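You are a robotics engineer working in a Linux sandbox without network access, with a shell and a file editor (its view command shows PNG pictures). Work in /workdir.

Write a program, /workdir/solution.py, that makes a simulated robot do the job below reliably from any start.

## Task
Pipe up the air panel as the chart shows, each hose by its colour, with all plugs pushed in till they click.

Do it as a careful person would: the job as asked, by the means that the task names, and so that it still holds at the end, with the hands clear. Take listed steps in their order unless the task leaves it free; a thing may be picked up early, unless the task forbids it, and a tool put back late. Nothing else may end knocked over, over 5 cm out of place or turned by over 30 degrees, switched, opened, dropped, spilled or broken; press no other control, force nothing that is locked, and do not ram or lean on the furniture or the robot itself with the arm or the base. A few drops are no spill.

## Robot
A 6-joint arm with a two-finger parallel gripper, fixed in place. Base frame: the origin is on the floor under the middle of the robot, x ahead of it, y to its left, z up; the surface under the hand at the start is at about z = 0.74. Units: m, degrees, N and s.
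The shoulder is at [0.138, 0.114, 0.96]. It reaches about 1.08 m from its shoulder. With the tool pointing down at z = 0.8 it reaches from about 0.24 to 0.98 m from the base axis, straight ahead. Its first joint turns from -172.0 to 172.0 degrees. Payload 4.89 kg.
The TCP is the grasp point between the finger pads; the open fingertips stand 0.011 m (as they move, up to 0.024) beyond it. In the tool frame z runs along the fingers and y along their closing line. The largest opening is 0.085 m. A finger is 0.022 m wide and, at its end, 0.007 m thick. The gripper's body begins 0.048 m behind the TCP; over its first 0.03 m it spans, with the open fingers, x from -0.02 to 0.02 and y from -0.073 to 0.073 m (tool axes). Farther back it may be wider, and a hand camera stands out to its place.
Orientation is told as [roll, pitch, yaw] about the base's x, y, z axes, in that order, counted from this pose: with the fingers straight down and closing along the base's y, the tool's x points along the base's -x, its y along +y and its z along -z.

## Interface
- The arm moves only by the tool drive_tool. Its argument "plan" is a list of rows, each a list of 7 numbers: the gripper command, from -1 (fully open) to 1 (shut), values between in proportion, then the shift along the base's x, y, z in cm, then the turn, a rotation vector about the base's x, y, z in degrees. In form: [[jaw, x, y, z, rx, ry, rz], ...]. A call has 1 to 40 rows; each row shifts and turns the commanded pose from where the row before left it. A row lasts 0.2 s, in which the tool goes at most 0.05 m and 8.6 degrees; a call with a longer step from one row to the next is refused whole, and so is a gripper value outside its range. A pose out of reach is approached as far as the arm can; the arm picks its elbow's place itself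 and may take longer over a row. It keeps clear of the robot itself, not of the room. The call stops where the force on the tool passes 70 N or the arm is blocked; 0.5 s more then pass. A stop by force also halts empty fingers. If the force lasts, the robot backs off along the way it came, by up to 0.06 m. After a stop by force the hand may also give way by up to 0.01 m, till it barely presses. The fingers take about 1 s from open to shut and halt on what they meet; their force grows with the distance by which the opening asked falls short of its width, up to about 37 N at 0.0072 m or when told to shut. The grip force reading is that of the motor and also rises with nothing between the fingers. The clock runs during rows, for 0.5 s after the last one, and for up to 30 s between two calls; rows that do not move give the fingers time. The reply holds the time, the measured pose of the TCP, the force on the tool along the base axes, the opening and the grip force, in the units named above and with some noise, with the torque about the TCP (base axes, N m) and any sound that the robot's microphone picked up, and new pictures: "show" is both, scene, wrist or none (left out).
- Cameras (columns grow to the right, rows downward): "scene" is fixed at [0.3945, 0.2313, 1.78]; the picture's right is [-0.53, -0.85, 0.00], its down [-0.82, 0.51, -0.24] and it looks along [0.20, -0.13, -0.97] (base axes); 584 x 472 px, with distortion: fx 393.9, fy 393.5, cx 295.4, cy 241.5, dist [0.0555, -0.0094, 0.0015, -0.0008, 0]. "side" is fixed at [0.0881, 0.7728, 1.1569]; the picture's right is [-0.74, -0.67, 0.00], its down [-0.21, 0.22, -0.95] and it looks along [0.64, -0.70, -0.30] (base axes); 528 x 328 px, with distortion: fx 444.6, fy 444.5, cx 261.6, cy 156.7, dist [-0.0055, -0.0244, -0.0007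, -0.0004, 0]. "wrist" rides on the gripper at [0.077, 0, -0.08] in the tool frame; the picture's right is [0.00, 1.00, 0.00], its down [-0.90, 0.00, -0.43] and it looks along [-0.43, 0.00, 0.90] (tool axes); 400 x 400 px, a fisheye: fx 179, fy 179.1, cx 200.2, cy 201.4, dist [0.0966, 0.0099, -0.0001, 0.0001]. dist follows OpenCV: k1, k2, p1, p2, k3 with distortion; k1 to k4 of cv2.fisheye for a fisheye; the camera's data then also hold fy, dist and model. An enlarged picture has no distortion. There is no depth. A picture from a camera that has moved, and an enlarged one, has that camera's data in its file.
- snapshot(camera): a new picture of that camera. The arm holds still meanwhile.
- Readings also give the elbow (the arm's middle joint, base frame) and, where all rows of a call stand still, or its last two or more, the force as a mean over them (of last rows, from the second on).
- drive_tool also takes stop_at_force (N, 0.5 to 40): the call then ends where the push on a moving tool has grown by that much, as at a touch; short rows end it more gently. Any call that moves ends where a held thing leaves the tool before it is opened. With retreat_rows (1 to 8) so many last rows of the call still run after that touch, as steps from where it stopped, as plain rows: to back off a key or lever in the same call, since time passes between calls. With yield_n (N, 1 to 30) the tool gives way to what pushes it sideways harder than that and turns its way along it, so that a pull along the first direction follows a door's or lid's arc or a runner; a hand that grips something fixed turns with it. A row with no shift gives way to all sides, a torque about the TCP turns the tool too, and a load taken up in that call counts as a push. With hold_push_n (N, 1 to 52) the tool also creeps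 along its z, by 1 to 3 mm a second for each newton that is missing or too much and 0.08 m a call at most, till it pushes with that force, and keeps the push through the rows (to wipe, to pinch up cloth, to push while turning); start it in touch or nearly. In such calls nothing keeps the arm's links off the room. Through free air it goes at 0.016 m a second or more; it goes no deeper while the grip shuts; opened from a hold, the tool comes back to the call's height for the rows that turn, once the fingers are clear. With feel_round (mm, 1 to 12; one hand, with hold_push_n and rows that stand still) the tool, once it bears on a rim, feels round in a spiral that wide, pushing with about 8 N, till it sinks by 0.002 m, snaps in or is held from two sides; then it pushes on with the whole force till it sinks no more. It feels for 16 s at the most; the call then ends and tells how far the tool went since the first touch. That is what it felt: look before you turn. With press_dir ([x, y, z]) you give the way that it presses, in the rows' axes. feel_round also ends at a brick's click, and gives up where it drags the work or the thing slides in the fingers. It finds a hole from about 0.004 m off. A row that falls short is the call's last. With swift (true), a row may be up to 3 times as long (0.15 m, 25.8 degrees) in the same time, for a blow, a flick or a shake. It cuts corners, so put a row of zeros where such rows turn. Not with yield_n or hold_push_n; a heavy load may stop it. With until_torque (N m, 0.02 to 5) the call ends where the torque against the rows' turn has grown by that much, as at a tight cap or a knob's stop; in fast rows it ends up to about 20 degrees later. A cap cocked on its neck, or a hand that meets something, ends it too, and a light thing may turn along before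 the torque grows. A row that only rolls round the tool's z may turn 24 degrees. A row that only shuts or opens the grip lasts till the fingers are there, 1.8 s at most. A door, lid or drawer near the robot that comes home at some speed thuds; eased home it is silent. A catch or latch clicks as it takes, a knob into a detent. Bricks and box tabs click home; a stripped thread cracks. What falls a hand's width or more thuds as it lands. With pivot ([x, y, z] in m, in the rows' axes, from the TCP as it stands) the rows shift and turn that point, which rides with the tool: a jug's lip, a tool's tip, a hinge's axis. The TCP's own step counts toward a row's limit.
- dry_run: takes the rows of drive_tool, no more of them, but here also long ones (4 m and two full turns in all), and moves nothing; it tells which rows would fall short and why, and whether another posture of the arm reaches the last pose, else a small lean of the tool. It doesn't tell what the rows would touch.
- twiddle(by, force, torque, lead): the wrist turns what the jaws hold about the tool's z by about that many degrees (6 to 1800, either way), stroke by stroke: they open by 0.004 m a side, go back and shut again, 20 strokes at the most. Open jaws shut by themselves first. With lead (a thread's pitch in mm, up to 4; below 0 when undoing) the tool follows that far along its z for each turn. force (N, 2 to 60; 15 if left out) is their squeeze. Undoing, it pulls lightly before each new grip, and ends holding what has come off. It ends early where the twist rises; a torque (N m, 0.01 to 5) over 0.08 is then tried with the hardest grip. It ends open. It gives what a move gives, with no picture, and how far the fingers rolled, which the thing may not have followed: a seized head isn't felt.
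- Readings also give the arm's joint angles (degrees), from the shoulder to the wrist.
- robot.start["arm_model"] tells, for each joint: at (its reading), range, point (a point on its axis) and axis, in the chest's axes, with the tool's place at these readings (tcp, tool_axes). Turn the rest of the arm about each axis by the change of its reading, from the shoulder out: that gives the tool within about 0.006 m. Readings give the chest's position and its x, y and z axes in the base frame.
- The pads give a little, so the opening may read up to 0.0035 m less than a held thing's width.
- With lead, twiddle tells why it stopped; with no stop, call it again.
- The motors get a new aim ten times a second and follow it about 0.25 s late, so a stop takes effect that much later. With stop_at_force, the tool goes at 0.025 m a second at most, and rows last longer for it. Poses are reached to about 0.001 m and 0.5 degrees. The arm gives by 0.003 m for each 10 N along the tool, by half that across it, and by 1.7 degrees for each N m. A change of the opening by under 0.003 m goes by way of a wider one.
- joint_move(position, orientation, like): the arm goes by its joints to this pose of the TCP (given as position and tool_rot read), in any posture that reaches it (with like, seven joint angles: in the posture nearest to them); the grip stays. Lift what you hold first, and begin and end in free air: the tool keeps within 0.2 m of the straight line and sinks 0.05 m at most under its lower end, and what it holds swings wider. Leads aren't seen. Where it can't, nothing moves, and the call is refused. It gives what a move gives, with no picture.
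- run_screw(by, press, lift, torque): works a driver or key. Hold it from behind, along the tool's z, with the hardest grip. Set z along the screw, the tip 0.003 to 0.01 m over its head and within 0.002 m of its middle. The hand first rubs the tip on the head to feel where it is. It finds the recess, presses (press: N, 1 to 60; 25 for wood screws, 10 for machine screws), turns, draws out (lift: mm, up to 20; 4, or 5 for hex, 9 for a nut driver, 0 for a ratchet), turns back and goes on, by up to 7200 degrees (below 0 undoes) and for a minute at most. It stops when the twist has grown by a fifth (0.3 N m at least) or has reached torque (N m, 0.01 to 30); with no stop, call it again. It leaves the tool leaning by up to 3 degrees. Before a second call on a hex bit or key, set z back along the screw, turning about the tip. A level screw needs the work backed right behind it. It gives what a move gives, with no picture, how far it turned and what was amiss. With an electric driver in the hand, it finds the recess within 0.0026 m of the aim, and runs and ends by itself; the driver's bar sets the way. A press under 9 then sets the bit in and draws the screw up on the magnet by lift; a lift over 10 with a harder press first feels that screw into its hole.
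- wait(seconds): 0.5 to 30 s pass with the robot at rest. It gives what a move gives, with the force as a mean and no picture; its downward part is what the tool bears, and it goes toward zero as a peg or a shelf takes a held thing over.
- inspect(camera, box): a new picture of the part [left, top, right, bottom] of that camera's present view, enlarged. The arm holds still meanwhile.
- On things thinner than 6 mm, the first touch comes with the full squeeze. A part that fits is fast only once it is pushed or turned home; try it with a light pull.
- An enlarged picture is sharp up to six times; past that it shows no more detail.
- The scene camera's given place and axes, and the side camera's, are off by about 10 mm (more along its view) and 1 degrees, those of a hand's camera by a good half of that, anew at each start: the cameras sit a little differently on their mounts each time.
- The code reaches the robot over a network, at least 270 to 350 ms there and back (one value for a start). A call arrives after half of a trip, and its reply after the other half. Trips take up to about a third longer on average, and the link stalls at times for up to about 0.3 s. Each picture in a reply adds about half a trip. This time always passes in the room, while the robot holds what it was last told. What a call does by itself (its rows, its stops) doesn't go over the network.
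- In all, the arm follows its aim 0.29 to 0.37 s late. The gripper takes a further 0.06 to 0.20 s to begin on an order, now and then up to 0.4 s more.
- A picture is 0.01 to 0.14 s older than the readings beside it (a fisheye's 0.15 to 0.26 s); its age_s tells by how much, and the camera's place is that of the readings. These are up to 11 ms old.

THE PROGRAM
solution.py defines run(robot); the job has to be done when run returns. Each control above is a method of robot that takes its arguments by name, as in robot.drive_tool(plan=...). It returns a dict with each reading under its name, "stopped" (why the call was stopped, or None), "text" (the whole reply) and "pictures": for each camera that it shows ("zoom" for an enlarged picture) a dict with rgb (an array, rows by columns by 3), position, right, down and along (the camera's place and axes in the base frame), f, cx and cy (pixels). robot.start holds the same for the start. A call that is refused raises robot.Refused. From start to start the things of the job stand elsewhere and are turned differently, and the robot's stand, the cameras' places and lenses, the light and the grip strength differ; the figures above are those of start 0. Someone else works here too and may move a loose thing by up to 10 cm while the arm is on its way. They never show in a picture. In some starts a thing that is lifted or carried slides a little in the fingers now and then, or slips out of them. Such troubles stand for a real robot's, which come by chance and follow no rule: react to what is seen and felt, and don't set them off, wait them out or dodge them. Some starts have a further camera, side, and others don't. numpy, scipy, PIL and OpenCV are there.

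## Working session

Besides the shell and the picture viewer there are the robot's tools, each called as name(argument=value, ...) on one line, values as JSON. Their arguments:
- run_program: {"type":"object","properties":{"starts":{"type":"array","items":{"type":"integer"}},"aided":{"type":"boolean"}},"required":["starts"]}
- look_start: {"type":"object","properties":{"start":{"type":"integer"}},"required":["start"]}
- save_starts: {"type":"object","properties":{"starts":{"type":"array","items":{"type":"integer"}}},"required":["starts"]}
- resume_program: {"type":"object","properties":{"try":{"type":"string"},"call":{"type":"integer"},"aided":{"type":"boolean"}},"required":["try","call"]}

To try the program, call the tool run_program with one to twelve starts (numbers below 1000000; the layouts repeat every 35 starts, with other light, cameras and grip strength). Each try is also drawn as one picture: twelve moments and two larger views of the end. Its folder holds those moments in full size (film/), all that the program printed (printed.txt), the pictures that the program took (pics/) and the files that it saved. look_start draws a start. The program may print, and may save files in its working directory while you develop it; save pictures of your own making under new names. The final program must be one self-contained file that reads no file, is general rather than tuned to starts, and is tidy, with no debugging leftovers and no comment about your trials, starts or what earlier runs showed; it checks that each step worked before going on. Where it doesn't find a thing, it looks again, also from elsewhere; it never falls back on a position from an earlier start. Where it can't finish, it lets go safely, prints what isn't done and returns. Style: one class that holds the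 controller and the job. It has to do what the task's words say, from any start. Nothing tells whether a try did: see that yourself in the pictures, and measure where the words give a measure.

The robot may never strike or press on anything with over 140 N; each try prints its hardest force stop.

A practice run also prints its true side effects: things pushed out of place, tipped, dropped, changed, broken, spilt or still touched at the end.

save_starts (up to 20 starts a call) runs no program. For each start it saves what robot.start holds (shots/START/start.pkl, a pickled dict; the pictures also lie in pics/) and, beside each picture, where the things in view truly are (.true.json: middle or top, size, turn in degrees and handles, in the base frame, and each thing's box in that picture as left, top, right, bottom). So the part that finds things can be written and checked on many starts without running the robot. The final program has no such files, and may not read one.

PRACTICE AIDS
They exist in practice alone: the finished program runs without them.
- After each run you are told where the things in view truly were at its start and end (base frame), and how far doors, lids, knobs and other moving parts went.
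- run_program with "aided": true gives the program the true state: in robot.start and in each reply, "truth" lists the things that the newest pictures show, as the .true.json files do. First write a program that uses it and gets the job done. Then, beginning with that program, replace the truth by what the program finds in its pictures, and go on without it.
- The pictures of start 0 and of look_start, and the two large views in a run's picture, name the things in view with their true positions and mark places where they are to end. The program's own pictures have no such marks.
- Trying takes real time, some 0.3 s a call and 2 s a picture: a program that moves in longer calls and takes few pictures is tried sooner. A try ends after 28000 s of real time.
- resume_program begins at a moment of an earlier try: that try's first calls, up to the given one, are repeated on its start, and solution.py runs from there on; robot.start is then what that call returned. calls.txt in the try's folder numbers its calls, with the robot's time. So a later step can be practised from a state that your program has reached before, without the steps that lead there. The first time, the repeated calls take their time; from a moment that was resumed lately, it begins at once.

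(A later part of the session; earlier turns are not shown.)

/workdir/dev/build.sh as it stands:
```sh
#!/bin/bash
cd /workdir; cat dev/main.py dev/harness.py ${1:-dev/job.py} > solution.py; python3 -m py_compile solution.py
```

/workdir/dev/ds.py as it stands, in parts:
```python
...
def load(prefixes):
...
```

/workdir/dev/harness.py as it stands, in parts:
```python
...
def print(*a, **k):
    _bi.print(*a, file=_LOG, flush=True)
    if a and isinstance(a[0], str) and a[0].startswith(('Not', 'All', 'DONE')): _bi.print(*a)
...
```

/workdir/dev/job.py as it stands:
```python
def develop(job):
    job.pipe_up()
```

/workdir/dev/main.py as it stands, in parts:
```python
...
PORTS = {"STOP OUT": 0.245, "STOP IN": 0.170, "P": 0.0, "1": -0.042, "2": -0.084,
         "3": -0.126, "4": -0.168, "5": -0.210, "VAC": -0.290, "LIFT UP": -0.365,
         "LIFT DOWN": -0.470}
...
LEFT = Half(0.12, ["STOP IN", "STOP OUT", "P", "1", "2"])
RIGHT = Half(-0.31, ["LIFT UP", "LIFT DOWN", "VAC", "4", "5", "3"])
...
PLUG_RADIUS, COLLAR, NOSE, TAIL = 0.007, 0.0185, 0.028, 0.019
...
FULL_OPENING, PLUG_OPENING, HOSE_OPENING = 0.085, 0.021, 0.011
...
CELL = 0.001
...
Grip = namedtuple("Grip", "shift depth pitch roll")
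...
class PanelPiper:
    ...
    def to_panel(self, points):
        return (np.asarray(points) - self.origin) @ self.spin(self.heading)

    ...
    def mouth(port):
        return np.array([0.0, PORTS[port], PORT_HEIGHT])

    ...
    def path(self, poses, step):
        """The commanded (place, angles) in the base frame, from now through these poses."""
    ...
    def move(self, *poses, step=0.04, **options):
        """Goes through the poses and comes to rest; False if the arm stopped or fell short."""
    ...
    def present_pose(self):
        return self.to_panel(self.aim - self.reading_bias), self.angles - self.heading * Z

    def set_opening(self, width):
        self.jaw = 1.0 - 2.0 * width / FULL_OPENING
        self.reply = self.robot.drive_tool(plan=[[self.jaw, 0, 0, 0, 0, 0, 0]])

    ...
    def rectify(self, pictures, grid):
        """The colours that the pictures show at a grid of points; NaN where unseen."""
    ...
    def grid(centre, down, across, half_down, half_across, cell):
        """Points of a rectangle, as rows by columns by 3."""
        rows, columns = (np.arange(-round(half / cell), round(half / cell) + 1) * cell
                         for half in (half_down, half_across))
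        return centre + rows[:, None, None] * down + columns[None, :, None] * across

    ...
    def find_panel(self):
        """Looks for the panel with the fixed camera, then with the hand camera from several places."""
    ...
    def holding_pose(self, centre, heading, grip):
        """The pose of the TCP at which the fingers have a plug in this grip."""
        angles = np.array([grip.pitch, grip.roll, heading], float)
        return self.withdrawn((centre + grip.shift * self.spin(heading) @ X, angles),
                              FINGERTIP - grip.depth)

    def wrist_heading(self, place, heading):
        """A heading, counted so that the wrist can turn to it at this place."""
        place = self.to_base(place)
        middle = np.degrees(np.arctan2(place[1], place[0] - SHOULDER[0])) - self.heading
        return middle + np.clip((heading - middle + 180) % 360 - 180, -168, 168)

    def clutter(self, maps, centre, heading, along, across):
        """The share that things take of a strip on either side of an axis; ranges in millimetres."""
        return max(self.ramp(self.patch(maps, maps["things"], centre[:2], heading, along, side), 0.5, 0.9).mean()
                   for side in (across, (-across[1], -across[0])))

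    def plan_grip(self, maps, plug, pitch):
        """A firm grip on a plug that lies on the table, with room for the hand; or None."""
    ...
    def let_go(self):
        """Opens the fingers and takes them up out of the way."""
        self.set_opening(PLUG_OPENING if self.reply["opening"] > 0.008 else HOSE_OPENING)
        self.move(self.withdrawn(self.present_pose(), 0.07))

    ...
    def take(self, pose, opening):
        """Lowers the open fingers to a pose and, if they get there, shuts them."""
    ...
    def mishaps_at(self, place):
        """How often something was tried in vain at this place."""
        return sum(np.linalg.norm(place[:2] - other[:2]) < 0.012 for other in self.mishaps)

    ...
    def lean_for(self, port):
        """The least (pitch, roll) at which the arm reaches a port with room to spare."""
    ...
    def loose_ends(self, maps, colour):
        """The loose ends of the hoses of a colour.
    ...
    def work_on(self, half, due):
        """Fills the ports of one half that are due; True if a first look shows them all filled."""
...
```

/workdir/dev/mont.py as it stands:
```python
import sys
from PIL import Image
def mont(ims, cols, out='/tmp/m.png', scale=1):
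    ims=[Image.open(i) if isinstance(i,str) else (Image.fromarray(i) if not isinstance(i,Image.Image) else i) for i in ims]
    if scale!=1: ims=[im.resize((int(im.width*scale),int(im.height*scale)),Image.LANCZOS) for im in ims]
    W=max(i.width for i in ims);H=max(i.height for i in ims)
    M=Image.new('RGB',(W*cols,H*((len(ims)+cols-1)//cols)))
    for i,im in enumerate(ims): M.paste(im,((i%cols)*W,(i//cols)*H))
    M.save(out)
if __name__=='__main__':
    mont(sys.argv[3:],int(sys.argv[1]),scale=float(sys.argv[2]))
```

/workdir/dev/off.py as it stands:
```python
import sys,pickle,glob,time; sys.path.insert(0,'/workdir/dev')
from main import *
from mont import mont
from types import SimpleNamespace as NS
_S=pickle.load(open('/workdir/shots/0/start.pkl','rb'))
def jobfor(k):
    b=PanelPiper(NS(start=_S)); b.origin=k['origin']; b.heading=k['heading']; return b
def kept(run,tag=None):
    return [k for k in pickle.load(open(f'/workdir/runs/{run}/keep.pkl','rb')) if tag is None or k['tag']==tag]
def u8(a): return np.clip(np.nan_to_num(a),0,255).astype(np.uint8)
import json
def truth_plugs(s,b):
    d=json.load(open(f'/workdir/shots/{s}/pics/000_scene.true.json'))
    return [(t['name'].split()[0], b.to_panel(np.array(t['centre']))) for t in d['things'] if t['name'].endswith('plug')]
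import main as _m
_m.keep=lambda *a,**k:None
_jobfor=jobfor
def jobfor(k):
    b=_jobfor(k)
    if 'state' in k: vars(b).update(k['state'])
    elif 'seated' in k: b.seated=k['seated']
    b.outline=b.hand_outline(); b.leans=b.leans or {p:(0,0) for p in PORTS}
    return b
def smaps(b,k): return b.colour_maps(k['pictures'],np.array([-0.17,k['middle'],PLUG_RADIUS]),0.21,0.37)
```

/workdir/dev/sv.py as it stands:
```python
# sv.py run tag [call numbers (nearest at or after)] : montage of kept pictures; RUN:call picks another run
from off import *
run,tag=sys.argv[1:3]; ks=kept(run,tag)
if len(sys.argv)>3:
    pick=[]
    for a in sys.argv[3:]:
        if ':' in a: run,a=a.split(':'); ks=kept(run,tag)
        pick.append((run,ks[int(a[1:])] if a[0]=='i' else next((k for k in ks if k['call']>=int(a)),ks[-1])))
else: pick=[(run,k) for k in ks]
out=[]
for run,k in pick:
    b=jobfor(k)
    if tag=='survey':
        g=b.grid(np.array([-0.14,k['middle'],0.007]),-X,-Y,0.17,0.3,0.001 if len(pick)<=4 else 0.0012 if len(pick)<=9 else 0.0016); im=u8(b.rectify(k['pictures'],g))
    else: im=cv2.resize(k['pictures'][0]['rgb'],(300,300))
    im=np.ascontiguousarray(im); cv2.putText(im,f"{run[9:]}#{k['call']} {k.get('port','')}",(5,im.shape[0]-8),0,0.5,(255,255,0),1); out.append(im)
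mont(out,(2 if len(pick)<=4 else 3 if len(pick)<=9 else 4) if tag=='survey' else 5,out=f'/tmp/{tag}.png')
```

```bash
cd /workdir && python3 - <<'E'
import sys; sys.path.insert(0,'dev')
from off import *
for k in kept('017_start3'):
    if k['call']<205: continue
    for tr in k['truths'][-1:]:
        if not tr: continue
        tr=tr['things'] if isinstance(tr,dict) else tr
        for t in tr:
            if t['name']=='black hose plug' and abs(t['centre'][1]-0.233)<0.01: print(k['tag'],k['call'],t['centre'],t.get('tilt'),t.get('turn'))
E
sed -n '/#205 /,/#258 /p' runs/017_start3/log.txt | grep -vE "inspect|^   d" | cut -c1-150 | head -60;  sed -n '/#58 /,/#68 /p;/#222 /,/#231 /p' runs/017_start0/log.txt | cut -c1-330
```

```text
survey 210 [0.774, 0.233, 0.78] 89 None
hover 212 [0.774, 0.233, 0.78] 89 None
survey 215 [0.774, 0.233, 0.78] 89 None
hover 217 [0.774, 0.233, 0.78] 89 None
survey 227 [0.772, 0.234, 0.78] 91 None
hover 229 [0.772, 0.234, 0.78] 91 None
survey 239 [0.772, 0.234, 0.78] 91 None
hover 241 [0.772, 0.234, 0.78] 91 None
grasp 246 [0.772, 0.234, 0.78] 91 None
hand 249 [0.772, 0.233, 0.779] 92 None
survey 255 [0.772, 0.233, 0.779] 92 None
survey 258 [0.772, 0.233, 0.779] 92 None
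   #205 t582.9 n19 p[0.7681, 0.2327, 0.7989] r[0.2, 0.7, 0.3] F[-1.2, 0.6, -0.2] o0.0135 e76.7 ['heard: snap', "stopped in row 18: the force on the to
   #206 t584.5 n1 p[0.7681, 0.2327, 0.7989] r[0.2, 0.7, 0.3] F[0.4, 0.2, 0.4] o0.0213 e76.7 
   #207 t586.3 n4 p[0.7693, 0.2318, 0.8684] r[0.2, 0.6, 0.3] F[-0.9, 0.0, 0.0] o0.0213 e73.6 
   #208 t589.2 n9 p[0.6723, 0.3956, 1.0389] r[0.1, 0.4, 0.2] F[-0.2, -0.6, 0.5] o0.0213 e63.1 
black [('STOP OUT', 0, 1.0), ('STOP IN', 0, 1.0), ('1', 0, 1.0), ([-0.119, 0.027], -40, np.float32(0.82))]
ways [(np.float64(69.6), (3, 2, 1, 0))]
--> Plug(colour='black', centre=array([-0.119,  0.027,  0.007]), heading=-40.0, score=np.float32(0.81521887)) 2
   #211 t598.4 n8 p[0.7251, 0.2531, 0.8969] r[-0.1, 0.5, -39.9] F[-0.4, -0.8, 0.4] o0.0213 e80.0 
hover [-0.002  0.001  0.   ] -2.0 0.87
grip None
   #213 t602.0 n8 p[0.6744, 0.3951, 1.0417] r[0.3, 0.1, -0.1] F[0.9, -0.7, 0.2] o0.0213 e62.8 
black [('STOP OUT', 0, 1.0), ('STOP IN', 0, 1.0), ('1', 0, 1.0), ([-0.119, 0.028], -40, np.float32(0.83))]
ways [(np.float64(90.6), (3, 2, 1, 0))]
--> Plug(colour='black', centre=array([-0.119,  0.028,  0.007]), heading=-40.0, score=np.float32(0.8258177)) None
tug 2 [-0.139  0.048  0.   ] -45 (0, 0) -> [-0.179  0.048] plug to [-0.159  0.028] 0.066
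   #216 t611.6 n8 p[0.7014, 0.2669, 0.9009] r[0.2, 0.2, -44.9] F[-0.9, 0.3, -0.2] o0.0213 e83.6 
   #218 t613.8 n1 p[0.7014, 0.2669, 0.9008] r[0.2, 0.2, -44.9] F[0.0, 0.4, 0.2] o0.0113 e83.7 
   #219 t616.1 n6 p[0.6479, 0.3234, 0.8341] r[0.0, 0.1, -44.9] F[0.1, -0.2, -0.8] o0.0113 e91.6 
   #220 t620.4 n16 p[0.6479, 0.3219, 0.7647] r[0.0, 0.1, -44.9] F[0.1, 0.3, -0.6] o0.0113 e93.7 
   #221 t622.4 n1 p[0.6479, 0.3219, 0.7648] r[0.0, 0.1, -44.9] F[-0.7, 0.4, -0.7] o0.0034 e93.7 
   #222 t624.4 n19 p[0.6414, 0.3317, 0.7689] r[0.0, 0.1, -44.9] F[1.6, -1.1, -0.2] o0.0034 e94.0 ["stopped in row 4: the force on the tool changed by 
   #223 t625.9 n1 p[0.6402, 0.3312, 0.7688] r[0.0, 0.1, -44.9] F[0.2, 0.1, 0.8] o0.0108 e94.1 
   #224 t627.8 n4 p[0.6399, 0.3295, 0.84] r[0.0, 0.1, -44.9] F[0.6, 0.6, -0.2] o0.0108 e92.2 
   #225 t630.6 n9 p[0.6749, 0.4651, 1.0394] r[-0.2, 0.2, -0.3] F[0.0, -0.2, -0.3] o0.0108 e51.9 
black [('STOP OUT', 0, 1.0), ('STOP IN', 0, 1.0), ('1', 0, 1.0), ([-0.121, 0.03], 124, np.float32(0.84))]
ways [(np.float64(134.2), (3, 2, 1, 0))]
--> Plug(colour='black', centre=array([-0.121,  0.03 ,  0.007]), heading=124.0, score=np.float32(0.8428674)) None
tug 10 [-0.148  0.059  0.   ] -44 (0, 0) -> [-0.188  0.059] plug to [-0.161  0.03 ] 0.066
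   #228 t639.9 n8 p[0.6936, 0.2793, 0.9] r[-0.3, -0.1, -44.0] F[-0.5, -0.5, 0.4] o0.0108 e83.8 
   #230 t641.8 n1 p[0.6936, 0.2795, 0.9] r[-0.3, 0.0, -44.0] F[0.5, 0.3, 0.2] o0.0108 e83.8 
   #231 t644.1 n6 p[0.6373, 0.3349, 0.8333] r[0.2, -0.1, -44.0] F[-0.5, -0.8, -0.4] o0.0108 e92.6 
   #232 t648.5 n16 p[0.6389, 0.3338, 0.7649] r[0.2, -0.1, -44.0] F[0.2, 0.3, 0.5] o0.0108 e94.4 
   #233 t650.4 n1 p[0.6389, 0.3338, 0.7649] r[0.2, -0.1, -44.0] F[0.4, 0.9, 0.1] o0.003 e94.4 
   #234 t652.4 n19 p[0.6342, 0.34, 0.7686] r[-0.1, -0.2, -44.2] F[2.4, -2.4, -0.7] o0.003 e94.3 ["stopped in row 4: the force on the tool changed by a
   #235 t653.9 n1 p[0.6328, 0.3398, 0.7673] r[0.2, 0.2, -44.2] F[0.4, 0.6, 0.4] o0.0112 e94.7 
   #236 t655.7 n4 p[0.6314, 0.3395, 0.8372] r[0.2, 0.2, -44.2] F[0.0, 0.0, 0.0] o0.0112 e93.0 
   #237 t658.6 n9 p[0.6728, 0.4656, 1.0407] r[-0.3, 0.0, -0.2] F[-0.4, 0.4, -0.9] o0.0112 e52.4 
black [('STOP OUT', 0, 1.0), ('STOP IN', 0, 1.0), ('1', 0, 1.0), ([-0.128, 0.041], -38, np.float32(0.83))]
ways [(np.float64(158.8), (3, 2, 1, 0))]
--> Plug(colour='black', centre=array([-0.128,  0.041,  0.007]), heading=-38.0, score=np.float32(0.82887703)) 2
   #240 t668.6 n9 p[0.72, 0.2676, 0.8994] r[-0.2, 0.2, -37.7] F[0.0, 0.0, -0.4] o0.0112 e79.7 
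hover [-0.001  0.001  0.   ] 0.0 0.84
grip Grip(shift=-0.002, depth=np.float64(0.006), pitch=0, roll=0)
   #242 t670.9 n1 p[0.7199, 0.2677, 0.8994] r[-0.2, 0.2, -37.7] F[-0.4, -0.5, 0.3] o0.0213 e79.7 
   #243 t673.1 n6 p[0.6564, 0.3173, 0.8361] r[0.2, 0.0, -38.2] F[0.0, 0.6, 0.2] o0.0213 e90.9 
   #244 t677.6 n17 p[0.6575, 0.318, 0.7643] r[0.2, 0.0, -38.2] F[-0.3, 0.2, -0.3] o0.0213 e92.7 
   #245 t679.3 n1 p[0.6576, 0.318, 0.7644] r[0.2, 0.0, -38.2] F[-0.2, 0.3, 0.3] o0.0134 e92.7 
retreat
   #247 t693.4 n20 p[0.7321, 0.1904, 0.8049] r[-0.3, 0.0, -0.1] F[-0.1, -0.8, 0.4] o0.0134 e87.2 
   #248 t695.7 n6 p[0.7466, 0.1898, 0.7971] r[0.2, 0.1, -0.1] F[0.0, 0.7, 0.2] o0.0134 e84.5 
   #250 t700.2 n18 p[0.7654, 0.191, 0.7976] r[0.1, 0.4, -0.1] F[-1.0, 0.5, -0.2] o0.0134 e80.3 ['heard: snap', "stopped in row 15: the force on the to
   #251 t701.6 n1 p[0.7663, 0.1912, 0.7976] r[0.2, -0.1, -0.1] F[-0.5, -0.3, 0.0] o0.0211 e80.6 
   #252 t703.6 n4 p[0.7649, 0.1918, 0.8667] r[0.2, -0.1, -0.1] F[0.4, -0.3, 0.2] o0.0211 e78.1 
   #253 t706.7 n10 p[0.6725, 0.3944, 1.0412] r[0.2, -0.1, -0.1] F[1.4, 0.7, 0.0] o0.0211 e63.5 
   #256 t711.7 n13 p[0.6745, -0.035, 1.038] r[-0.2, -0.2, -0.1] F[0.3, -0.2, -0.4] o0.0211 e86.9 
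   #58 t163.2 n8 p[0.6733, 0.3433, 1.038] r[0.1, -0.3, 0.2] F[0.0, 0.3, -0.7] o0.011 e70.0 
   d [-0.2 -1.4 -1.9] [-0.3  0.1  0.2]
   #59 inspect 
   #60 inspect 
black [('STOP IN', 0, 1.0), ([-0.241, 0.09], -160, np.float32(1.02)), ([-0.119, 0.097], -90, np.float32(0.96)), ([-0.12, 0.016], -82, np.float32(0.92))]
ways [(np.float64(36.3), (2, 3, 0, 1)), (np.float64(106.5), (1, 0, 3, 2)), (np.float64(112.8), (3, 2, 1, 0))]
red [('AIR', 0, 1.0), ([-0.127, -0.1], -90, np.float32(0.86))]
ways [(0.0, (1, 0))]
--> Plug(colour='black', centre=array([-0.241,  0.09 ,  0.007]), heading=-160.0, score=np.float32(1.0159643)) STOP OUT
   #61 t178.0 n28 p[0.4771, 0.2936, 0.9018] r[0.5, 0.0, -164.5] F[0.3, 0.1, -0.4] o0.011 e116.0 ['out of reach, approached as far as the arm can: row 26 (row 26: joint 6 at its end (1 is at the shoulder); short by 0.005 m and 5.0 degrees)']
   #62 inspect 
hover [0. 0. 0.] 2.0 1.01
grip Grip(shift=-0.002, depth=np.float64(0.006), pitch=0, roll=0)
   #63 t180.4 n1 p[0.4772, 0.294, 0.9016] r[0.5, 0.0, -164.5] F[-1.0, -0.7, 0.1] o0.0214 e115.9 
   #64 t181.7 n6 p[0.4921, 0.3017, 0.8935] r[0.5, 0.0, -164.0] F[1.0, 0.2, 0.7] o0.0214 e113.9 ['out of reach, approached as far as the arm can: row 1 (row 1: joint 6 at its end (1 is at the shoulder); short by 0.01 m and 1.0 degrees)']
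   #65 t183.0 n1 p[0.492, 0.3017, 0.8934] r[0.5, 0.0, -164.0] F[0.1, -0.1, -0.7] o0.0214 e114.0 
   #66 t184.8 n4 p[0.4916, 0.3022, 0.9626] r[0.5, 0.0, -164.0] F[0.4, -0.3, 0.0] o0.0216 e108.6 
   d [-0.3 -0.1 -0.9] [0. 0. 0.]
   #67 t191.3 n27 p[0.6736, 0.4143, 1.041] r[0.1, 0.2, -0.3] F[-0.1, -0.1, -0.2] o0.0211 e60.3 
   d [ 0.1 -0.4  1.1] [ 0.2  0.1 -0.3]
   #68 inspect 
   #222 inspect 
   #223 t643.9 n1 p[0.7034, 0.0262, 0.9009] r[-0.3, 0.2, -57.0] F[-0.4, 0.7, 0.2] o0.0111 e93.2 
   #224 t646.1 n6 p[0.6609, 0.091, 0.8374] r[0.4, 0.0, -57.0] F[1.3, 0.2, 0.1] o0.0111 e103.7 
   d [-0.3 -0.   2.9] [ 0.   0.4 -0. ]
   #225 t650.5 n17 p[0.662, 0.0918, 0.7648] r[-0.1, -0.2, -57.0] F[0.4, -0.2, -0.4] o0.0111 e105.3 
   d [0.8 0.8 0.3] [-0.2 -0.1 -0. ]
   #226 t652.2 n1 p[0.6621, 0.0918, 0.7649] r[-0.1, -0.2, -57.0] F[0.4, -0.6, -0.3] o0.0025 e105.3 
   #227 t661.8 n25 p[0.6414, 0.1299, 0.7686] r[-0.1, -0.2, -57.0] F[0.1, 0.3, 0.5] o0.0025 e107.6 
   d [-0.6 -1.7  0.1] [-0.2 -0.1 -0. ]
   #228 t663.9 n1 p[0.6414, 0.1299, 0.7686] r[-0.1, -0.2, -57.0] F[0.0, -0.8, 0.7] o0.0108 e107.6 
   #229 t665.7 n4 p[0.6429, 0.1304, 0.8386] r[-0.1, 0.1, -57.0] F[-0.3, 0.0, -0.3] o0.0108 e105.1 
   d [ 1.1 -0.7  0.1] [ 0.2 -0.1  0. ]
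   #230 t668.9 n10 p[0.6738, -0.0852, 1.0385] r[-0.1, 0.2, 0.2] F[0.4, -0.2, -0.7] o0.0101 e85.8 ['heard: thud']
   d [ 0.3  0.1 -1.4] [ 0.2 -0.1  0.2]
   #231 inspect 
```

```bash
cd /workdir/dev && python3 sv.py 017_start3 survey 200 215 226 238 250 017_start0:222 232 244 && echo ok
```

```text
ok
```

View /tmp/survey.png

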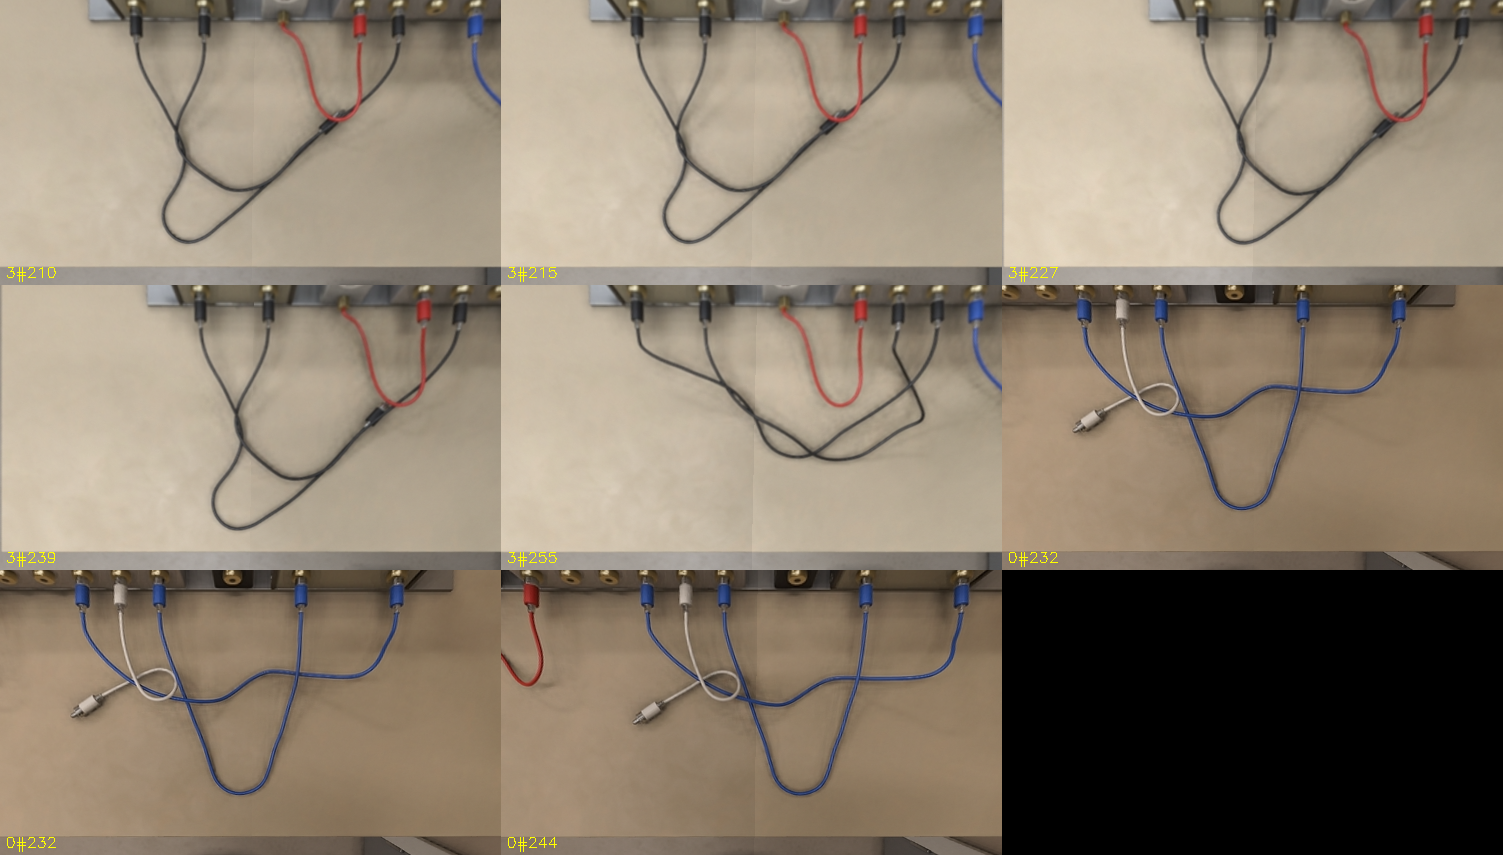

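```bash
cd /workdir/dev && python3 sv.py 017_start9 survey 50 66 78 104 107 118 265 285 298 && python3 sv.py 017_start9 hover 55 017_start3:212 017_start0:222 300 016_start31:140 && python3 - <<'E'
import pickle,glob
s=pickle.load(open(sorted(glob.glob('/workdir/shots/*/start.pkl'))[0],'rb'))
for j in s['arm_model']['joints'] if 'joints' in s['arm_model'] else []: print(j)
print([k for k in s['arm_model']])
E
cat off.py rs.py
```

```text
['at', 'range', 'point', 'axis', 'slides', 'tcp', 'tool_axes']
import sys,pickle,glob,time; sys.path.insert(0,'/workdir/dev')
from main import *
from mont import mont
from types import SimpleNamespace as NS
_S=pickle.load(open('/workdir/shots/0/start.pkl','rb'))
def jobfor(k):
    b=PanelPiper(NS(start=_S)); b.origin=k['origin']; b.heading=k['heading']; return b
def kept(run,tag=None):
    return [k for k in pickle.load(open(f'/workdir/runs/{run}/keep.pkl','rb')) if tag is None or k['tag']==tag]
def u8(a): return np.clip(np.nan_to_num(a),0,255).astype(np.uint8)
import json
def truth_plugs(s,b):
    d=json.load(open(f'/workdir/shots/{s}/pics/000_scene.true.json'))
    return [(t['name'].split()[0], b.to_panel(np.array(t['centre']))) for t in d['things'] if t['name'].endswith('plug')]
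import main as _m
_m.keep=lambda *a,**k:None
_jobfor=jobfor
def jobfor(k):
    b=_jobfor(k)
    if 'state' in k: vars(b).update(k['state'])
    elif 'seated' in k: b.seated=k['seated']
    b.outline=b.hand_outline(); b.leans=b.leans or {p:(0,0) for p in PORTS}
    return b
def smaps(b,k): return b.colour_maps(k['pictures'],np.array([-0.17,k['middle'],PLUG_RADIUS]),0.21,0.37)
# rs.py RUN SURVEY_CALL 'python line(s) for develop' : builds solution.py to resume before that survey; prints the call to resume at
from off import *
import base64,re,subprocess,ast
run,call=sys.argv[1],int(sys.argv[2]); s=int(run.split('start')[1])
k=[k for k in kept(run,'survey') if k['call']==call][0]
lens=json.load(open(f'/workdir/runs/{run}/pics/000_wrist.json')) if False else None
st=pickle.load(open(f'/workdir/shots/{s}/start.pkl','rb')); b=PanelPiper(NS(start=st))
state={q:v for q,v in vars(b).items() if q not in ('robot','reply')}
state['lens']=dict(state['lens'],rgb=state['lens']['rgb'].shape)
if 'state' in k: state.update(k['state'])
else:
    l=open(f'/workdir/runs/{run}/log.txt').read(); e=re.search(r'calib \[.*?\] \S+ \[(.*?)\]',l).group(1)
    state.update(origin=k['origin'],heading=k['heading'],seated=k['seated'],camera_error=np.array(e.split(),float)/1000,jaw=1-2*.024/.085)
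open('/workdir/dev/jobr.py','w').write(f"RESUME={base64.b64encode(pickle.dumps(state))!r}\ndef develop(job):\n    job.leans = job.leans or {{port: job.lean_for(port) for port in PORTS}}\n    {sys.argv[3]}\n")
subprocess.run(['/workdir/dev/build.sh','dev/jobr.py']); print('resume',run,'call',call-2)
```

View /tmp/survey.png

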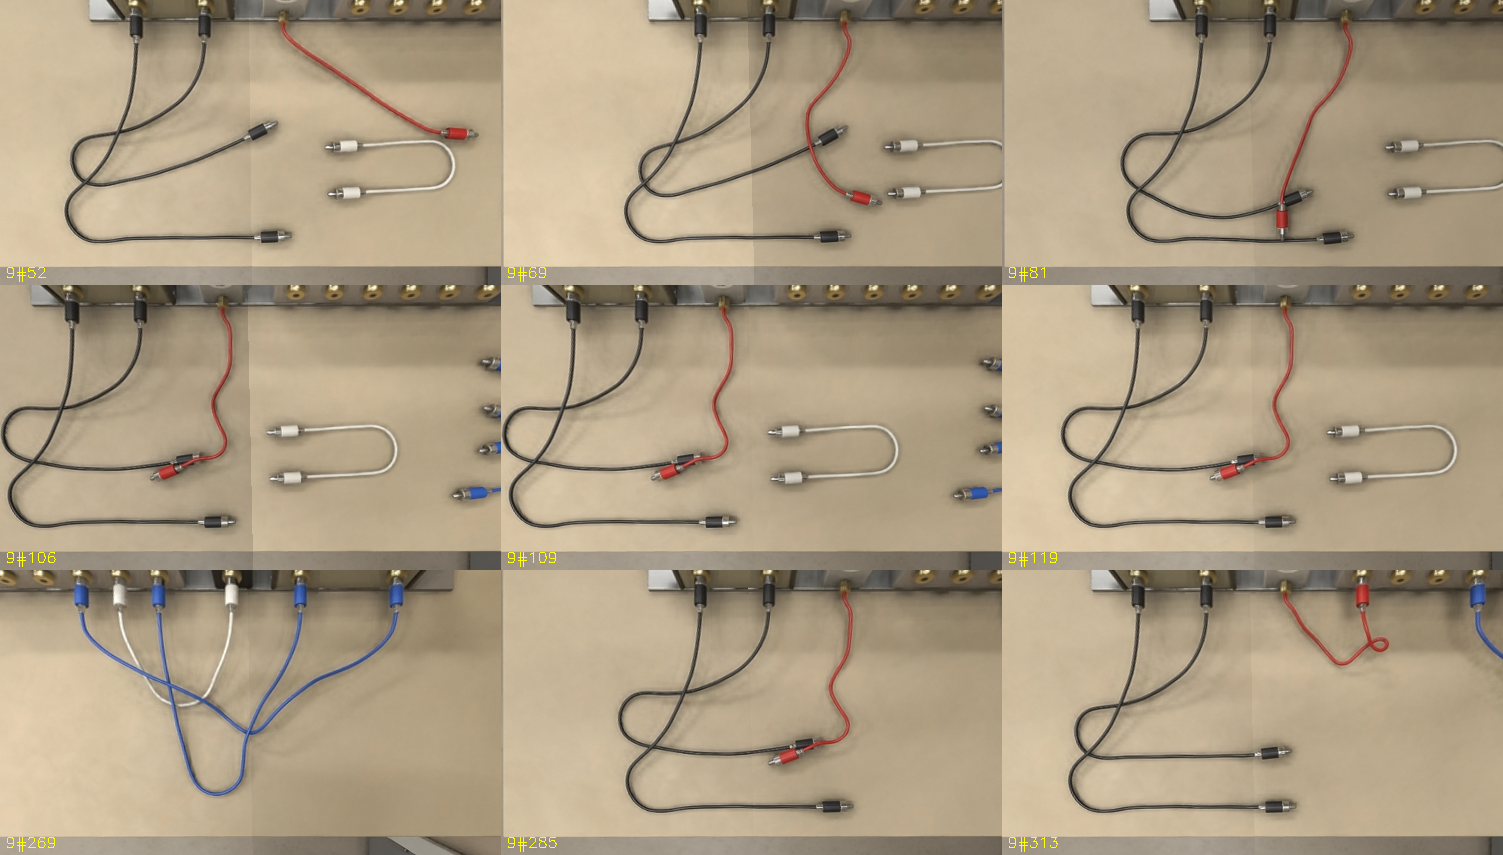

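View /tmp/hover.png

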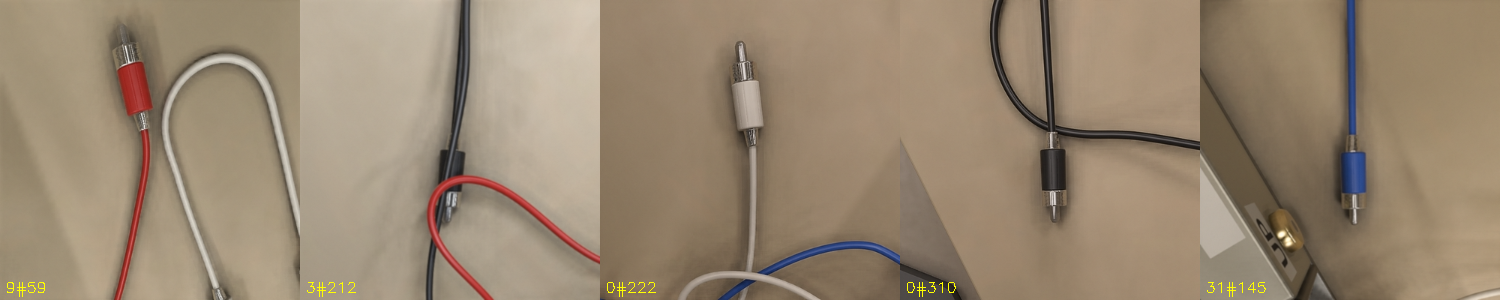

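```bash
cd /workdir/dev && python3 - <<'E'
from off import *
print(_S['arm_model']['range'], _S['arm_model']['at'])
k=[k for k in kept('017_start0','survey') if k['call']<222][-1]
b=jobfor(k); m=smaps(b,k)
for e in b.loose_ends(m,'white'):
    p=e.plug; h=b.wrist_heading(p.centre,p.heading)
    print(p,h,[b.clutter(m,p.centre,h,1000*s+np.array([-11,11]),(9,15)) for s in (-.002,-.005,.001)], b.plan_grip(m,p,0), b.mishaps_at(p.centre))
    c=((p.centre[:2]-m['corner'])/CELL).astype(int)
    ims=[cv2.resize(u8(255*m[n][c[0]-50:c[0]+50,c[1]-50:c[1]+50][::-1,::-1]),(300,300)) for n in ('white','black','blue','things')]
    cv2.imwrite('/tmp/a.png',np.hstack(ims))
E
ls /workdir/shots | tr '\n' ' '
python3 rs.py 017_start3 258 '
    for port in ("1", "2"):
        grip = Grip(-0.002, 0.008, *job.leans[port])
        job.take(job.holding_pose(job.mouth(port) - COLLAR * X, 0, grip), PLUG_OPENING)
        here, a = job.present_pose()
        for k in range(1, 9):
            job.move((here - 0.001 * k * X, a)); job.aim[0] = job.to_base(here - 0.001 * k * X)[0] + job.reading_bias[0]
        job.move((here + 0.008 * X, a), step=0.002, stop_at_force=17)
        job.let_go()'
```

```text
0 1 10 11 12 13 14 15 16 17 18 19 2 20 21 22 23 24 25 26 27 28 29 3 30 31 32 33 34 35 36 37 38 39 4 5 6 7 8 9 resume 017_start3 call 256Traceback (most recent call last):
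  File "<stdin>", line 2, in <module>
NameError: name '_S' is not defined. Did you mean: 'NS'?
```

View /tmp/a.png

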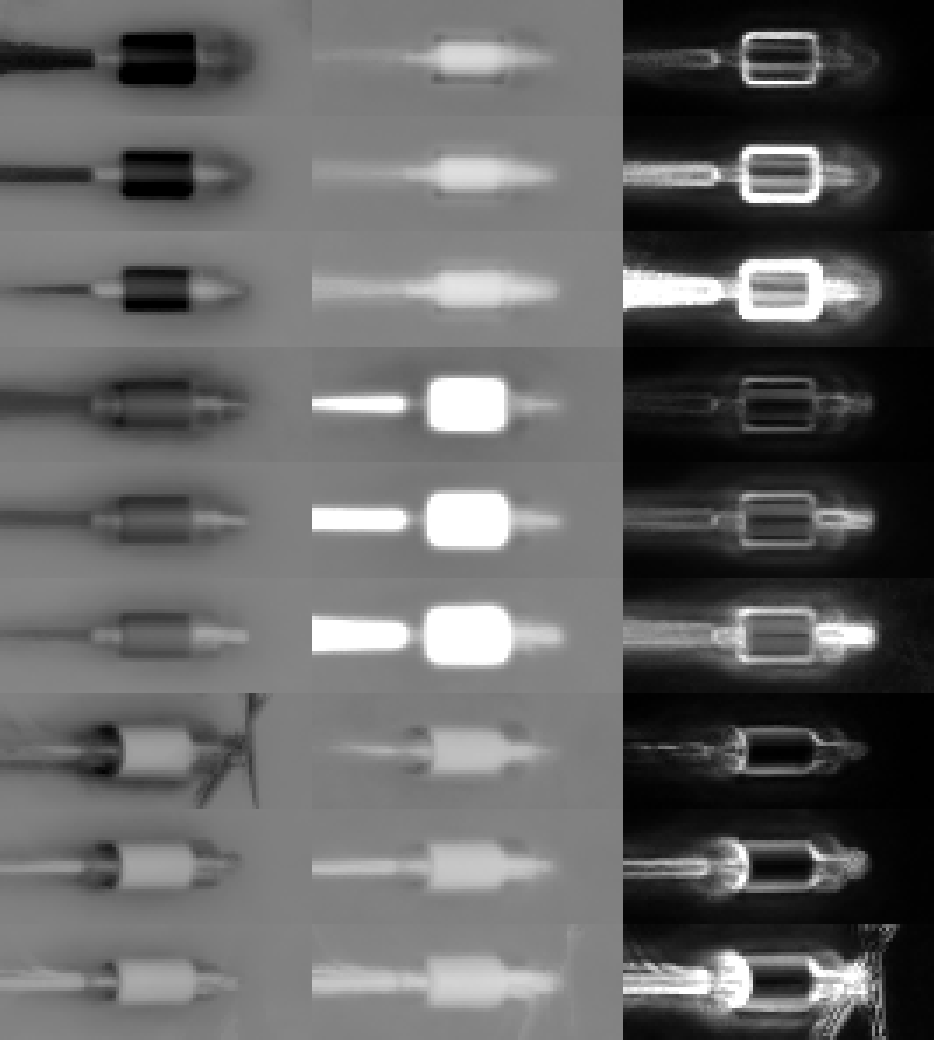

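resume_program(try="017_start3", call=256, aided=true)

```text
start 3: the program ran to its end; ended at 766 s after 30 calls; force stops 0; side effects: none; picture: runs/018_start3/film.png
truly, at the start (base frame, m): black air hose middle [0.63, 0.57, 0.743]; black hose plug middle [0.637, 0.43, 0.747], turned 35.0 degrees; black hose plug middle [0.693, 0.447, 0.747], turned -44.0 degrees; black air hose middle [0.692, 0.455, 0.742]; black hose plug middle [0.633, 0.329, 0.747], turned 3.0 degrees; black hose plug middle [0.687, 0.316, 0.747], turned 8.0 degrees; blue air hose middle [0.599, -0.094, 0.742]; blue hose plug middle [0.568, 0.041, 0.747], turned -168.0 degrees; blue hose plug middle [0.624, 0.042, 0.747], turned -169.0 degrees; white air hose middle [0.604, 0.151, 0.743]; white hose plug middle [0.587, 0.237, 0.747], turned -60.0 degrees; white hose plug middle [0.642, 0.23, 0.747], turned -125.0 degrees; blue air hose middle [0.694, -0.212, 0.742]; blue hose plug middle [0.683, -0.074, 0.747], turned -176.0 degrees; blue hose plug middle [0.739, -0.081, 0.747], turned -177.0 degrees; red air hose middle [0.751, 0.249, 0.751]
truly, at the end (base frame, m): black air hose middle [0.619, 0.514, 0.75]; black hose plug middle [0.625, 0.403, 0.747], turned -139.0 degrees; black hose plug middle [0.774, 0.445, 0.78], turned -72.0 degrees; black air hose middle [0.63, 0.516, 0.749]; black hose plug middle [0.648, 0.35, 0.747], turned 17.0 degrees; black hose plug middle [0.774, 0.52, 0.78], turned 101.0 degrees; blue air hose middle [0.594, -0.163, 0.75]; blue hose plug middle [0.573, 0.018, 0.747], turned -174.0 degrees; blue hose plug middle [0.774, -0.195, 0.78], turned -88.0 degrees; white air hose middle [0.696, 0.045, 0.768]; white hose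 plug middle [0.774, 0.107, 0.78], turned 91.0 degrees; white hose plug middle [0.774, -0.015, 0.78], turned 84.0 degrees; blue air hose middle [0.694, -0.211, 0.743]; blue hose plug middle [0.687, -0.072, 0.747], turned -52.0 degrees; blue hose plug middle [0.731, -0.08, 0.747], turned -124.0 degrees; red air hose middle [0.719, 0.307, 0.764]
```

```bash
cd /workdir/dev && cat > jobx.py <<'E'
def develop(job):
    job.set_opening(PLUG_OPENING); job.find_panel(); job.leans = {port: job.lean_for(port) for port in PORTS}
    job.work_on(LEFT, ["STOP IN"])
    port = "STOP IN"
    def where(tag):
        r = job.robot.snapshot(camera="wrist"); tr = r["truth"]; tr = tr["things"] if isinstance(tr, dict) else tr
        t = min((t for t in tr if t["name"].endswith("plug")), key=lambda t: np.linalg.norm(job.to_panel(np.array(t["centre"])) - job.mouth(port)))
        print("WHERE", tag, t["centre"], t["tilt"], job.reply["position"], job.reply["force"], job.reply.get("heard"))
    grip = Grip(-0.002, 0.008, *job.leans[port])
    for count in (4, 6, 8, 14):
        job.take(job.holding_pose(job.mouth(port) - COLLAR * X, 0, grip), PLUG_OPENING)
        where("taken")
        for k in range(count):
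            job.reply = job.robot.drive_tool(plan=[[1, -0.05, 0, 0, 0, 0, 0]] + 3 * [[1, 0, 0, 0, 0, 0, 0]]); job.aim = job.aim - 0.0005 * X
            where(k)
        job.let_go(); where("free")
        job.take(job.holding_pose(job.mouth(port) - COLLAR * X, 0, grip), PLUG_OPENING)
        here, a = job.present_pose()
        job.move((here + 0.012 * X, a), step=0.002, stop_at_force=17); where("pushed")
        job.let_go()
E
./build.sh dev/jobx.py; python3 - <<'E'
from off import *
from off import _S
print(_S['arm_model']['range'], _S['arm_model']['at'])
k=[k for k in kept('017_start0','survey') if k['call']<222][-1]
b=jobfor(k); m=smaps(b,k)
for e in b.loose_ends(m,'white'):
    p=e.plug; h=b.wrist_heading(p.centre,p.heading)
    print(p,h,[b.clutter(m,p.centre,h,1000*s+np.array([-11,11]),(9,15)) for s in (-.002,-.005,.001)], b.plan_grip(m,p,0), b.mishaps_at(p.centre))
    c=((p.centre[:2]-m['corner'])/CELL).astype(int)
    ims=[cv2.resize(u8(255*m[n][c[0]-50:c[0]+50,c[1]-50:c[1]+50][::-1,::-1]),(300,300)) for n in ('white','black','blue','things')]
    cv2.imwrite('/tmp/a.png',np.hstack(ims))
E
```

```text
[[-170.0, 170.0], [-95.0, 112.0], [0.0, 0.0], [2.0, 164.0], [-66.0, 273.0], [-170.0, 170.0], [-175.0, 175.0]] [-34.43, -4.55, 0.0, 100.07, 95.52, 90.0, -34.42]
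white [('4', 0, 1.0), ([-0.143, -0.107], 130, np.float32(0.93))]
ways [(0.0, (1, 0))]
Plug(colour='white', centre=array([-0.143, -0.107,  0.007]), heading=130.0, score=np.float32(0.93274945)) 130.0 [np.float32(0.12342993), np.float32(0.10808865), np.float32(0.097058415)] None 0
```

run_program(starts=[2], aided=true)

```text
start 2: the program ran to its end; ended at 280 s after 164 calls; force stops 0; side effects: none; picture: runs/019_start2/film.png
truly, at the start (base frame, m): black air hose middle [0.607, 0.493, 0.743]; black hose plug middle [0.55, 0.369, 0.747], turned -14.0 degrees; black hose plug middle [0.604, 0.354, 0.747], turned -14.0 degrees; black air hose middle [0.653, 0.583, 0.743]; black hose plug middle [0.655, 0.446, 0.748], turned -55.0 degrees; black hose plug middle [0.709, 0.456, 0.747], turned 18.0 degrees; blue air hose middle [0.629, -0.013, 0.742]; blue hose plug middle [0.615, 0.121, 0.747], turned -155.0 degrees; blue hose plug middle [0.67, 0.122, 0.747], turned -175.0 degrees; white air hose middle [0.58, 0.154, 0.743]; white hose plug middle [0.544, 0.23, 0.747], turned -36.0 degrees; white hose plug middle [0.599, 0.241, 0.747], turned -145.0 degrees; blue air hose middle [0.738, -0.145, 0.742]; blue hose plug middle [0.668, -0.026, 0.747], turned -150.0 degrees; blue hose plug middle [0.721, -0.008, 0.747], turned -152.0 degrees; red air hose middle [0.706, 0.338, 0.746]
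truly, at the end (base frame, m): black air hose middle [0.608, 0.489, 0.743]; black hose plug middle [0.559, 0.358, 0.747], turned -9.0 degrees; black hose plug middle [0.607, 0.353, 0.747], turned -9.0 degrees; black air hose middle [0.656, 0.573, 0.75]; black hose plug middle [0.656, 0.445, 0.747], turned -58.0 degrees; black hose plug middle [0.774, 0.495, 0.78], turned 90.0 degrees; blue air hose middle [0.629, -0.013, 0.742]; blue hose plug middle [0.615, 0.121, 0.747], turned -155.0 degrees; blue hose plug middle [0.67, 0.122, 0.747], turned -175.0 degrees; white air hose middle [0.58, 0.154, 0.743]; white hose plug middle [0.544, 0.23, 0.747], turned -36.0 degrees; white hose plug middle [0.599, 0.241, 0.747], turned -145.0 degrees; blue air hose middle [0.738, -0.145, 0.742]; blue hose plug middle [0.668, -0.026, 0.747], turned -150.0 degrees; blue hose plug middle [0.721, -0.008, 0.747], turned -152.0 degrees; red air hose middle [0.706, 0.338, 0.746]
```

```bash
cd /workdir; grep -E "WHERE|heard" runs/019_start2/log.txt | cut -c1-150
```

```text
   #31 t75.9 n19 p[0.7663, 0.4951, 0.798] r[-0.1, 0.6, 0.1] F[-2.0, 0.8, 0.0] o0.0137 e43.6 ['heard: snap', "stopped in row 18: the force on the tool 
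WHERE taken [0.774, 0.495, 0.78] 91 [0.7656, 0.495, 0.7966] [0.4, -0.5, -0.2] None
WHERE 0 [0.774, 0.495, 0.78] 91 [0.7655, 0.4951, 0.7966] [3.0, -0.5, 1.6] None
WHERE 1 [0.774, 0.495, 0.78] 91 [0.7655, 0.495, 0.7965] [5.4, 2.2, 0.1] None
WHERE 2 [0.774, 0.495, 0.78] 91 [0.7655, 0.495, 0.7965] [7.3, 1.6, -0.2] None
WHERE 3 [0.774, 0.495, 0.78] 91 [0.7654, 0.495, 0.7965] [8.8, 2.9, 1.0] None
WHERE free [0.774, 0.495, 0.78] 91 [0.7627, 0.4936, 0.8668] [0.6, 1.4, -0.5] None
WHERE pushed [0.774, 0.495, 0.78] 91 [0.7658, 0.4949, 0.7971] [-0.2, 0.1, 2.0] None
WHERE taken [0.774, 0.495, 0.78] 91 [0.7663, 0.4948, 0.7957] [0.2, 0.0, 0.2] None
WHERE 0 [0.774, 0.495, 0.78] 91 [0.7663, 0.4948, 0.7957] [-0.4, 0.2, 0.0] None
WHERE 1 [0.774, 0.495, 0.78] 91 [0.7663, 0.4947, 0.7956] [3.7, 2.1, 0.3] None
WHERE 2 [0.774, 0.495, 0.78] 91 [0.7663, 0.4947, 0.7957] [5.5, 2.3, -0.1] None
WHERE 3 [0.774, 0.495, 0.78] 91 [0.7662, 0.4947, 0.7957] [7.8, 2.9, -1.2] None
WHERE 4 [0.774, 0.495, 0.78] 91 [0.7662, 0.4947, 0.7957] [7.6, 1.9, -0.2] None
WHERE 5 [0.774, 0.495, 0.78] 91 [0.7662, 0.4947, 0.7957] [8.1, 2.0, -0.1] None
WHERE free [0.774, 0.495, 0.78] 91 [0.7626, 0.4966, 0.868] [0.2, -0.1, -0.3] None
WHERE pushed [0.774, 0.495, 0.78] 90 [0.7663, 0.4948, 0.7952] [-0.8, 0.7, 0.8] None
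WHERE taken [0.774, 0.495, 0.78] 90 [0.7661, 0.4948, 0.7962] [-0.6, 2.2, -0.4] None
WHERE 0 [0.774, 0.495, 0.78] 90 [0.7661, 0.4948, 0.7962] [-0.1, 2.9, 1.2] None
WHERE 1 [0.774, 0.495, 0.78] 90 [0.766, 0.4949, 0.7961] [-0.4, -0.5, 2.8] None
WHERE 2 [0.774, 0.495, 0.78] 90 [0.766, 0.4949, 0.7961] [-0.2, 0.9, 2.7] None
WHERE 3 [0.774, 0.495, 0.78] 90 [0.766, 0.4949, 0.7961] [2.0, -0.5, 0.2] None
WHERE 4 [0.774, 0.495, 0.78] 90 [0.766, 0.4949, 0.7961] [4.9, 2.7, 0.7] None
WHERE 5 [0.774, 0.495, 0.78] 90 [0.766, 0.4948, 0.7961] [4.5, 1.6, -0.3] None
WHERE 6 [0.774, 0.495, 0.78] 91 [0.7658, 0.4948, 0.796] [9.2, 3.4, -0.1] None
WHERE 7 [0.773, 0.495, 0.78] 91 [0.7651, 0.4948, 0.7958] [9.1, 3.6, -0.2] None
WHERE free [0.773, 0.495, 0.78] 91 [0.7638, 0.4948, 0.8664] [-0.1, 0.2, -0.4] None
WHERE pushed [0.774, 0.495, 0.78] 90 [0.7671, 0.495, 0.7955] [-2.4, 0.3, 0.4] None
WHERE taken [0.774, 0.495, 0.78] 90 [0.7666, 0.4951, 0.7962] [0.0, -0.7, 0.1] None
WHERE 0 [0.774, 0.495, 0.78] 90 [0.7666, 0.4951, 0.7962] [0.3, 0.0, -0.1] None
WHERE 1 [0.774, 0.495, 0.78] 90 [0.7666, 0.4951, 0.7962] [3.0, -1.4, -1.0] None
WHERE 2 [0.774, 0.495, 0.78] 90 [0.7666, 0.495, 0.7961] [4.7, 0.8, 0.9] None
WHERE 3 [0.774, 0.495, 0.78] 90 [0.7665, 0.495, 0.7961] [7.6, 0.9, 0.0] None
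WHERE 4 [0.774, 0.495, 0.78] 90 [0.7665, 0.495, 0.7961] [7.3, 1.1, 0.5] None
WHERE 5 [0.774, 0.495, 0.78] 90 [0.7665, 0.495, 0.7961] [7.0, 1.5, -0.1] None
WHERE 6 [0.774, 0.495, 0.78] 91 [0.7664, 0.495, 0.7961] [8.7, 1.1, -0.1] None
WHERE 7 [0.774, 0.495, 0.78] 91 [0.7664, 0.495, 0.7961] [8.1, 0.5, -0.4] None
WHERE 8 [0.772, 0.495, 0.78] 91 [0.7647, 0.4947, 0.7961] [10.5, 1.3, 1.1] None
WHERE 9 [0.772, 0.495, 0.78] 90 [0.7647, 0.4947, 0.7961] [8.5, 2.1, -0.1] None
WHERE 10 [0.771, 0.495, 0.78] 90 [0.7642, 0.4948, 0.7961] [8.4, 2.1, -0.1] None
WHERE 11 [0.771, 0.495, 0.78] 90 [0.7634, 0.4948, 0.7961] [8.6, 2.7, 0.1] None
WHERE 12 [0.771, 0.495, 0.78] 90 [0.7633, 0.4948, 0.7961] [9.7, 1.7, -0.1] None
WHERE 13 [0.768, 0.495, 0.78] 90 [0.7609, 0.495, 0.7961] [3.1, 1.4, -0.6] None
WHERE free [0.768, 0.495, 0.78] 90 [0.7591, 0.4935, 0.865] [-0.2, 0.8, 0.0] None
WHERE pushed [0.774, 0.495, 0.78] 90 [0.7727, 0.4949, 0.7979] [-1.4, -0.8, 0.3] None
```

View /tmp/a.png

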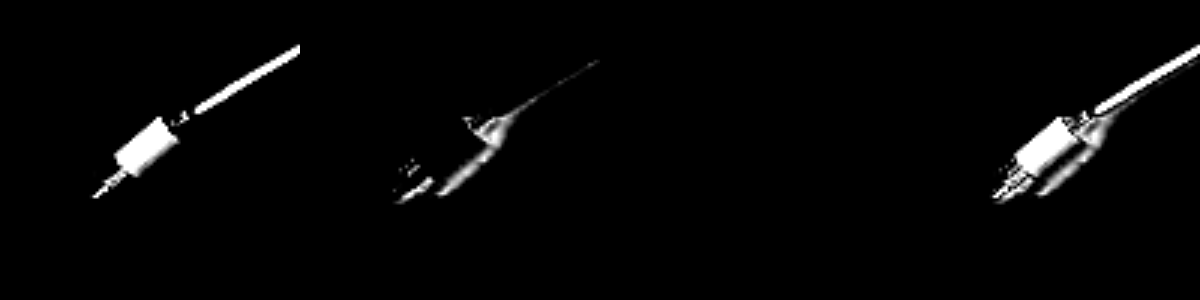

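```bash
cd /workdir/dev
cp main.py main_v4.py
cat > t30.py <<'E'
from off import *
import collections
rows=collections.defaultdict(list); data=[]
for run in sorted(glob.glob('/workdir/runs/01[67]_*')):
    run=run.split('/')[-1]
    for k in kept(run,'survey'):
        b=jobfor(k); half=LEFT if k['middle']>-0.1 else RIGHT
        for port in b.seated&set(half.ports):
            g=b.grid(b.mouth(port)+[-0.018,0,0.006],-X,-Y,0.03,0.016,0.00025)
            im=b.rectify(k['pictures'],g)
            data.append((run,k['call'],port,im.astype(np.float16),b.to_panel(k['pictures'][0]['position'])))
pickle.dump(data,open('/tmp/seat.pkl','wb')); print(len(data))
rng=np.random.default_rng(0); out=[]
for port in PORTS:
    d=[x for x in data if x[2]==port]
    out.append(np.vstack([u8(d[i][3].astype(np.float32)) for i in rng.choice(len(d),3)]))
cv2.imwrite('/tmp/a.png',np.hstack(out)[...,::-1])
E
python3 t30.py
```

```text
969
```

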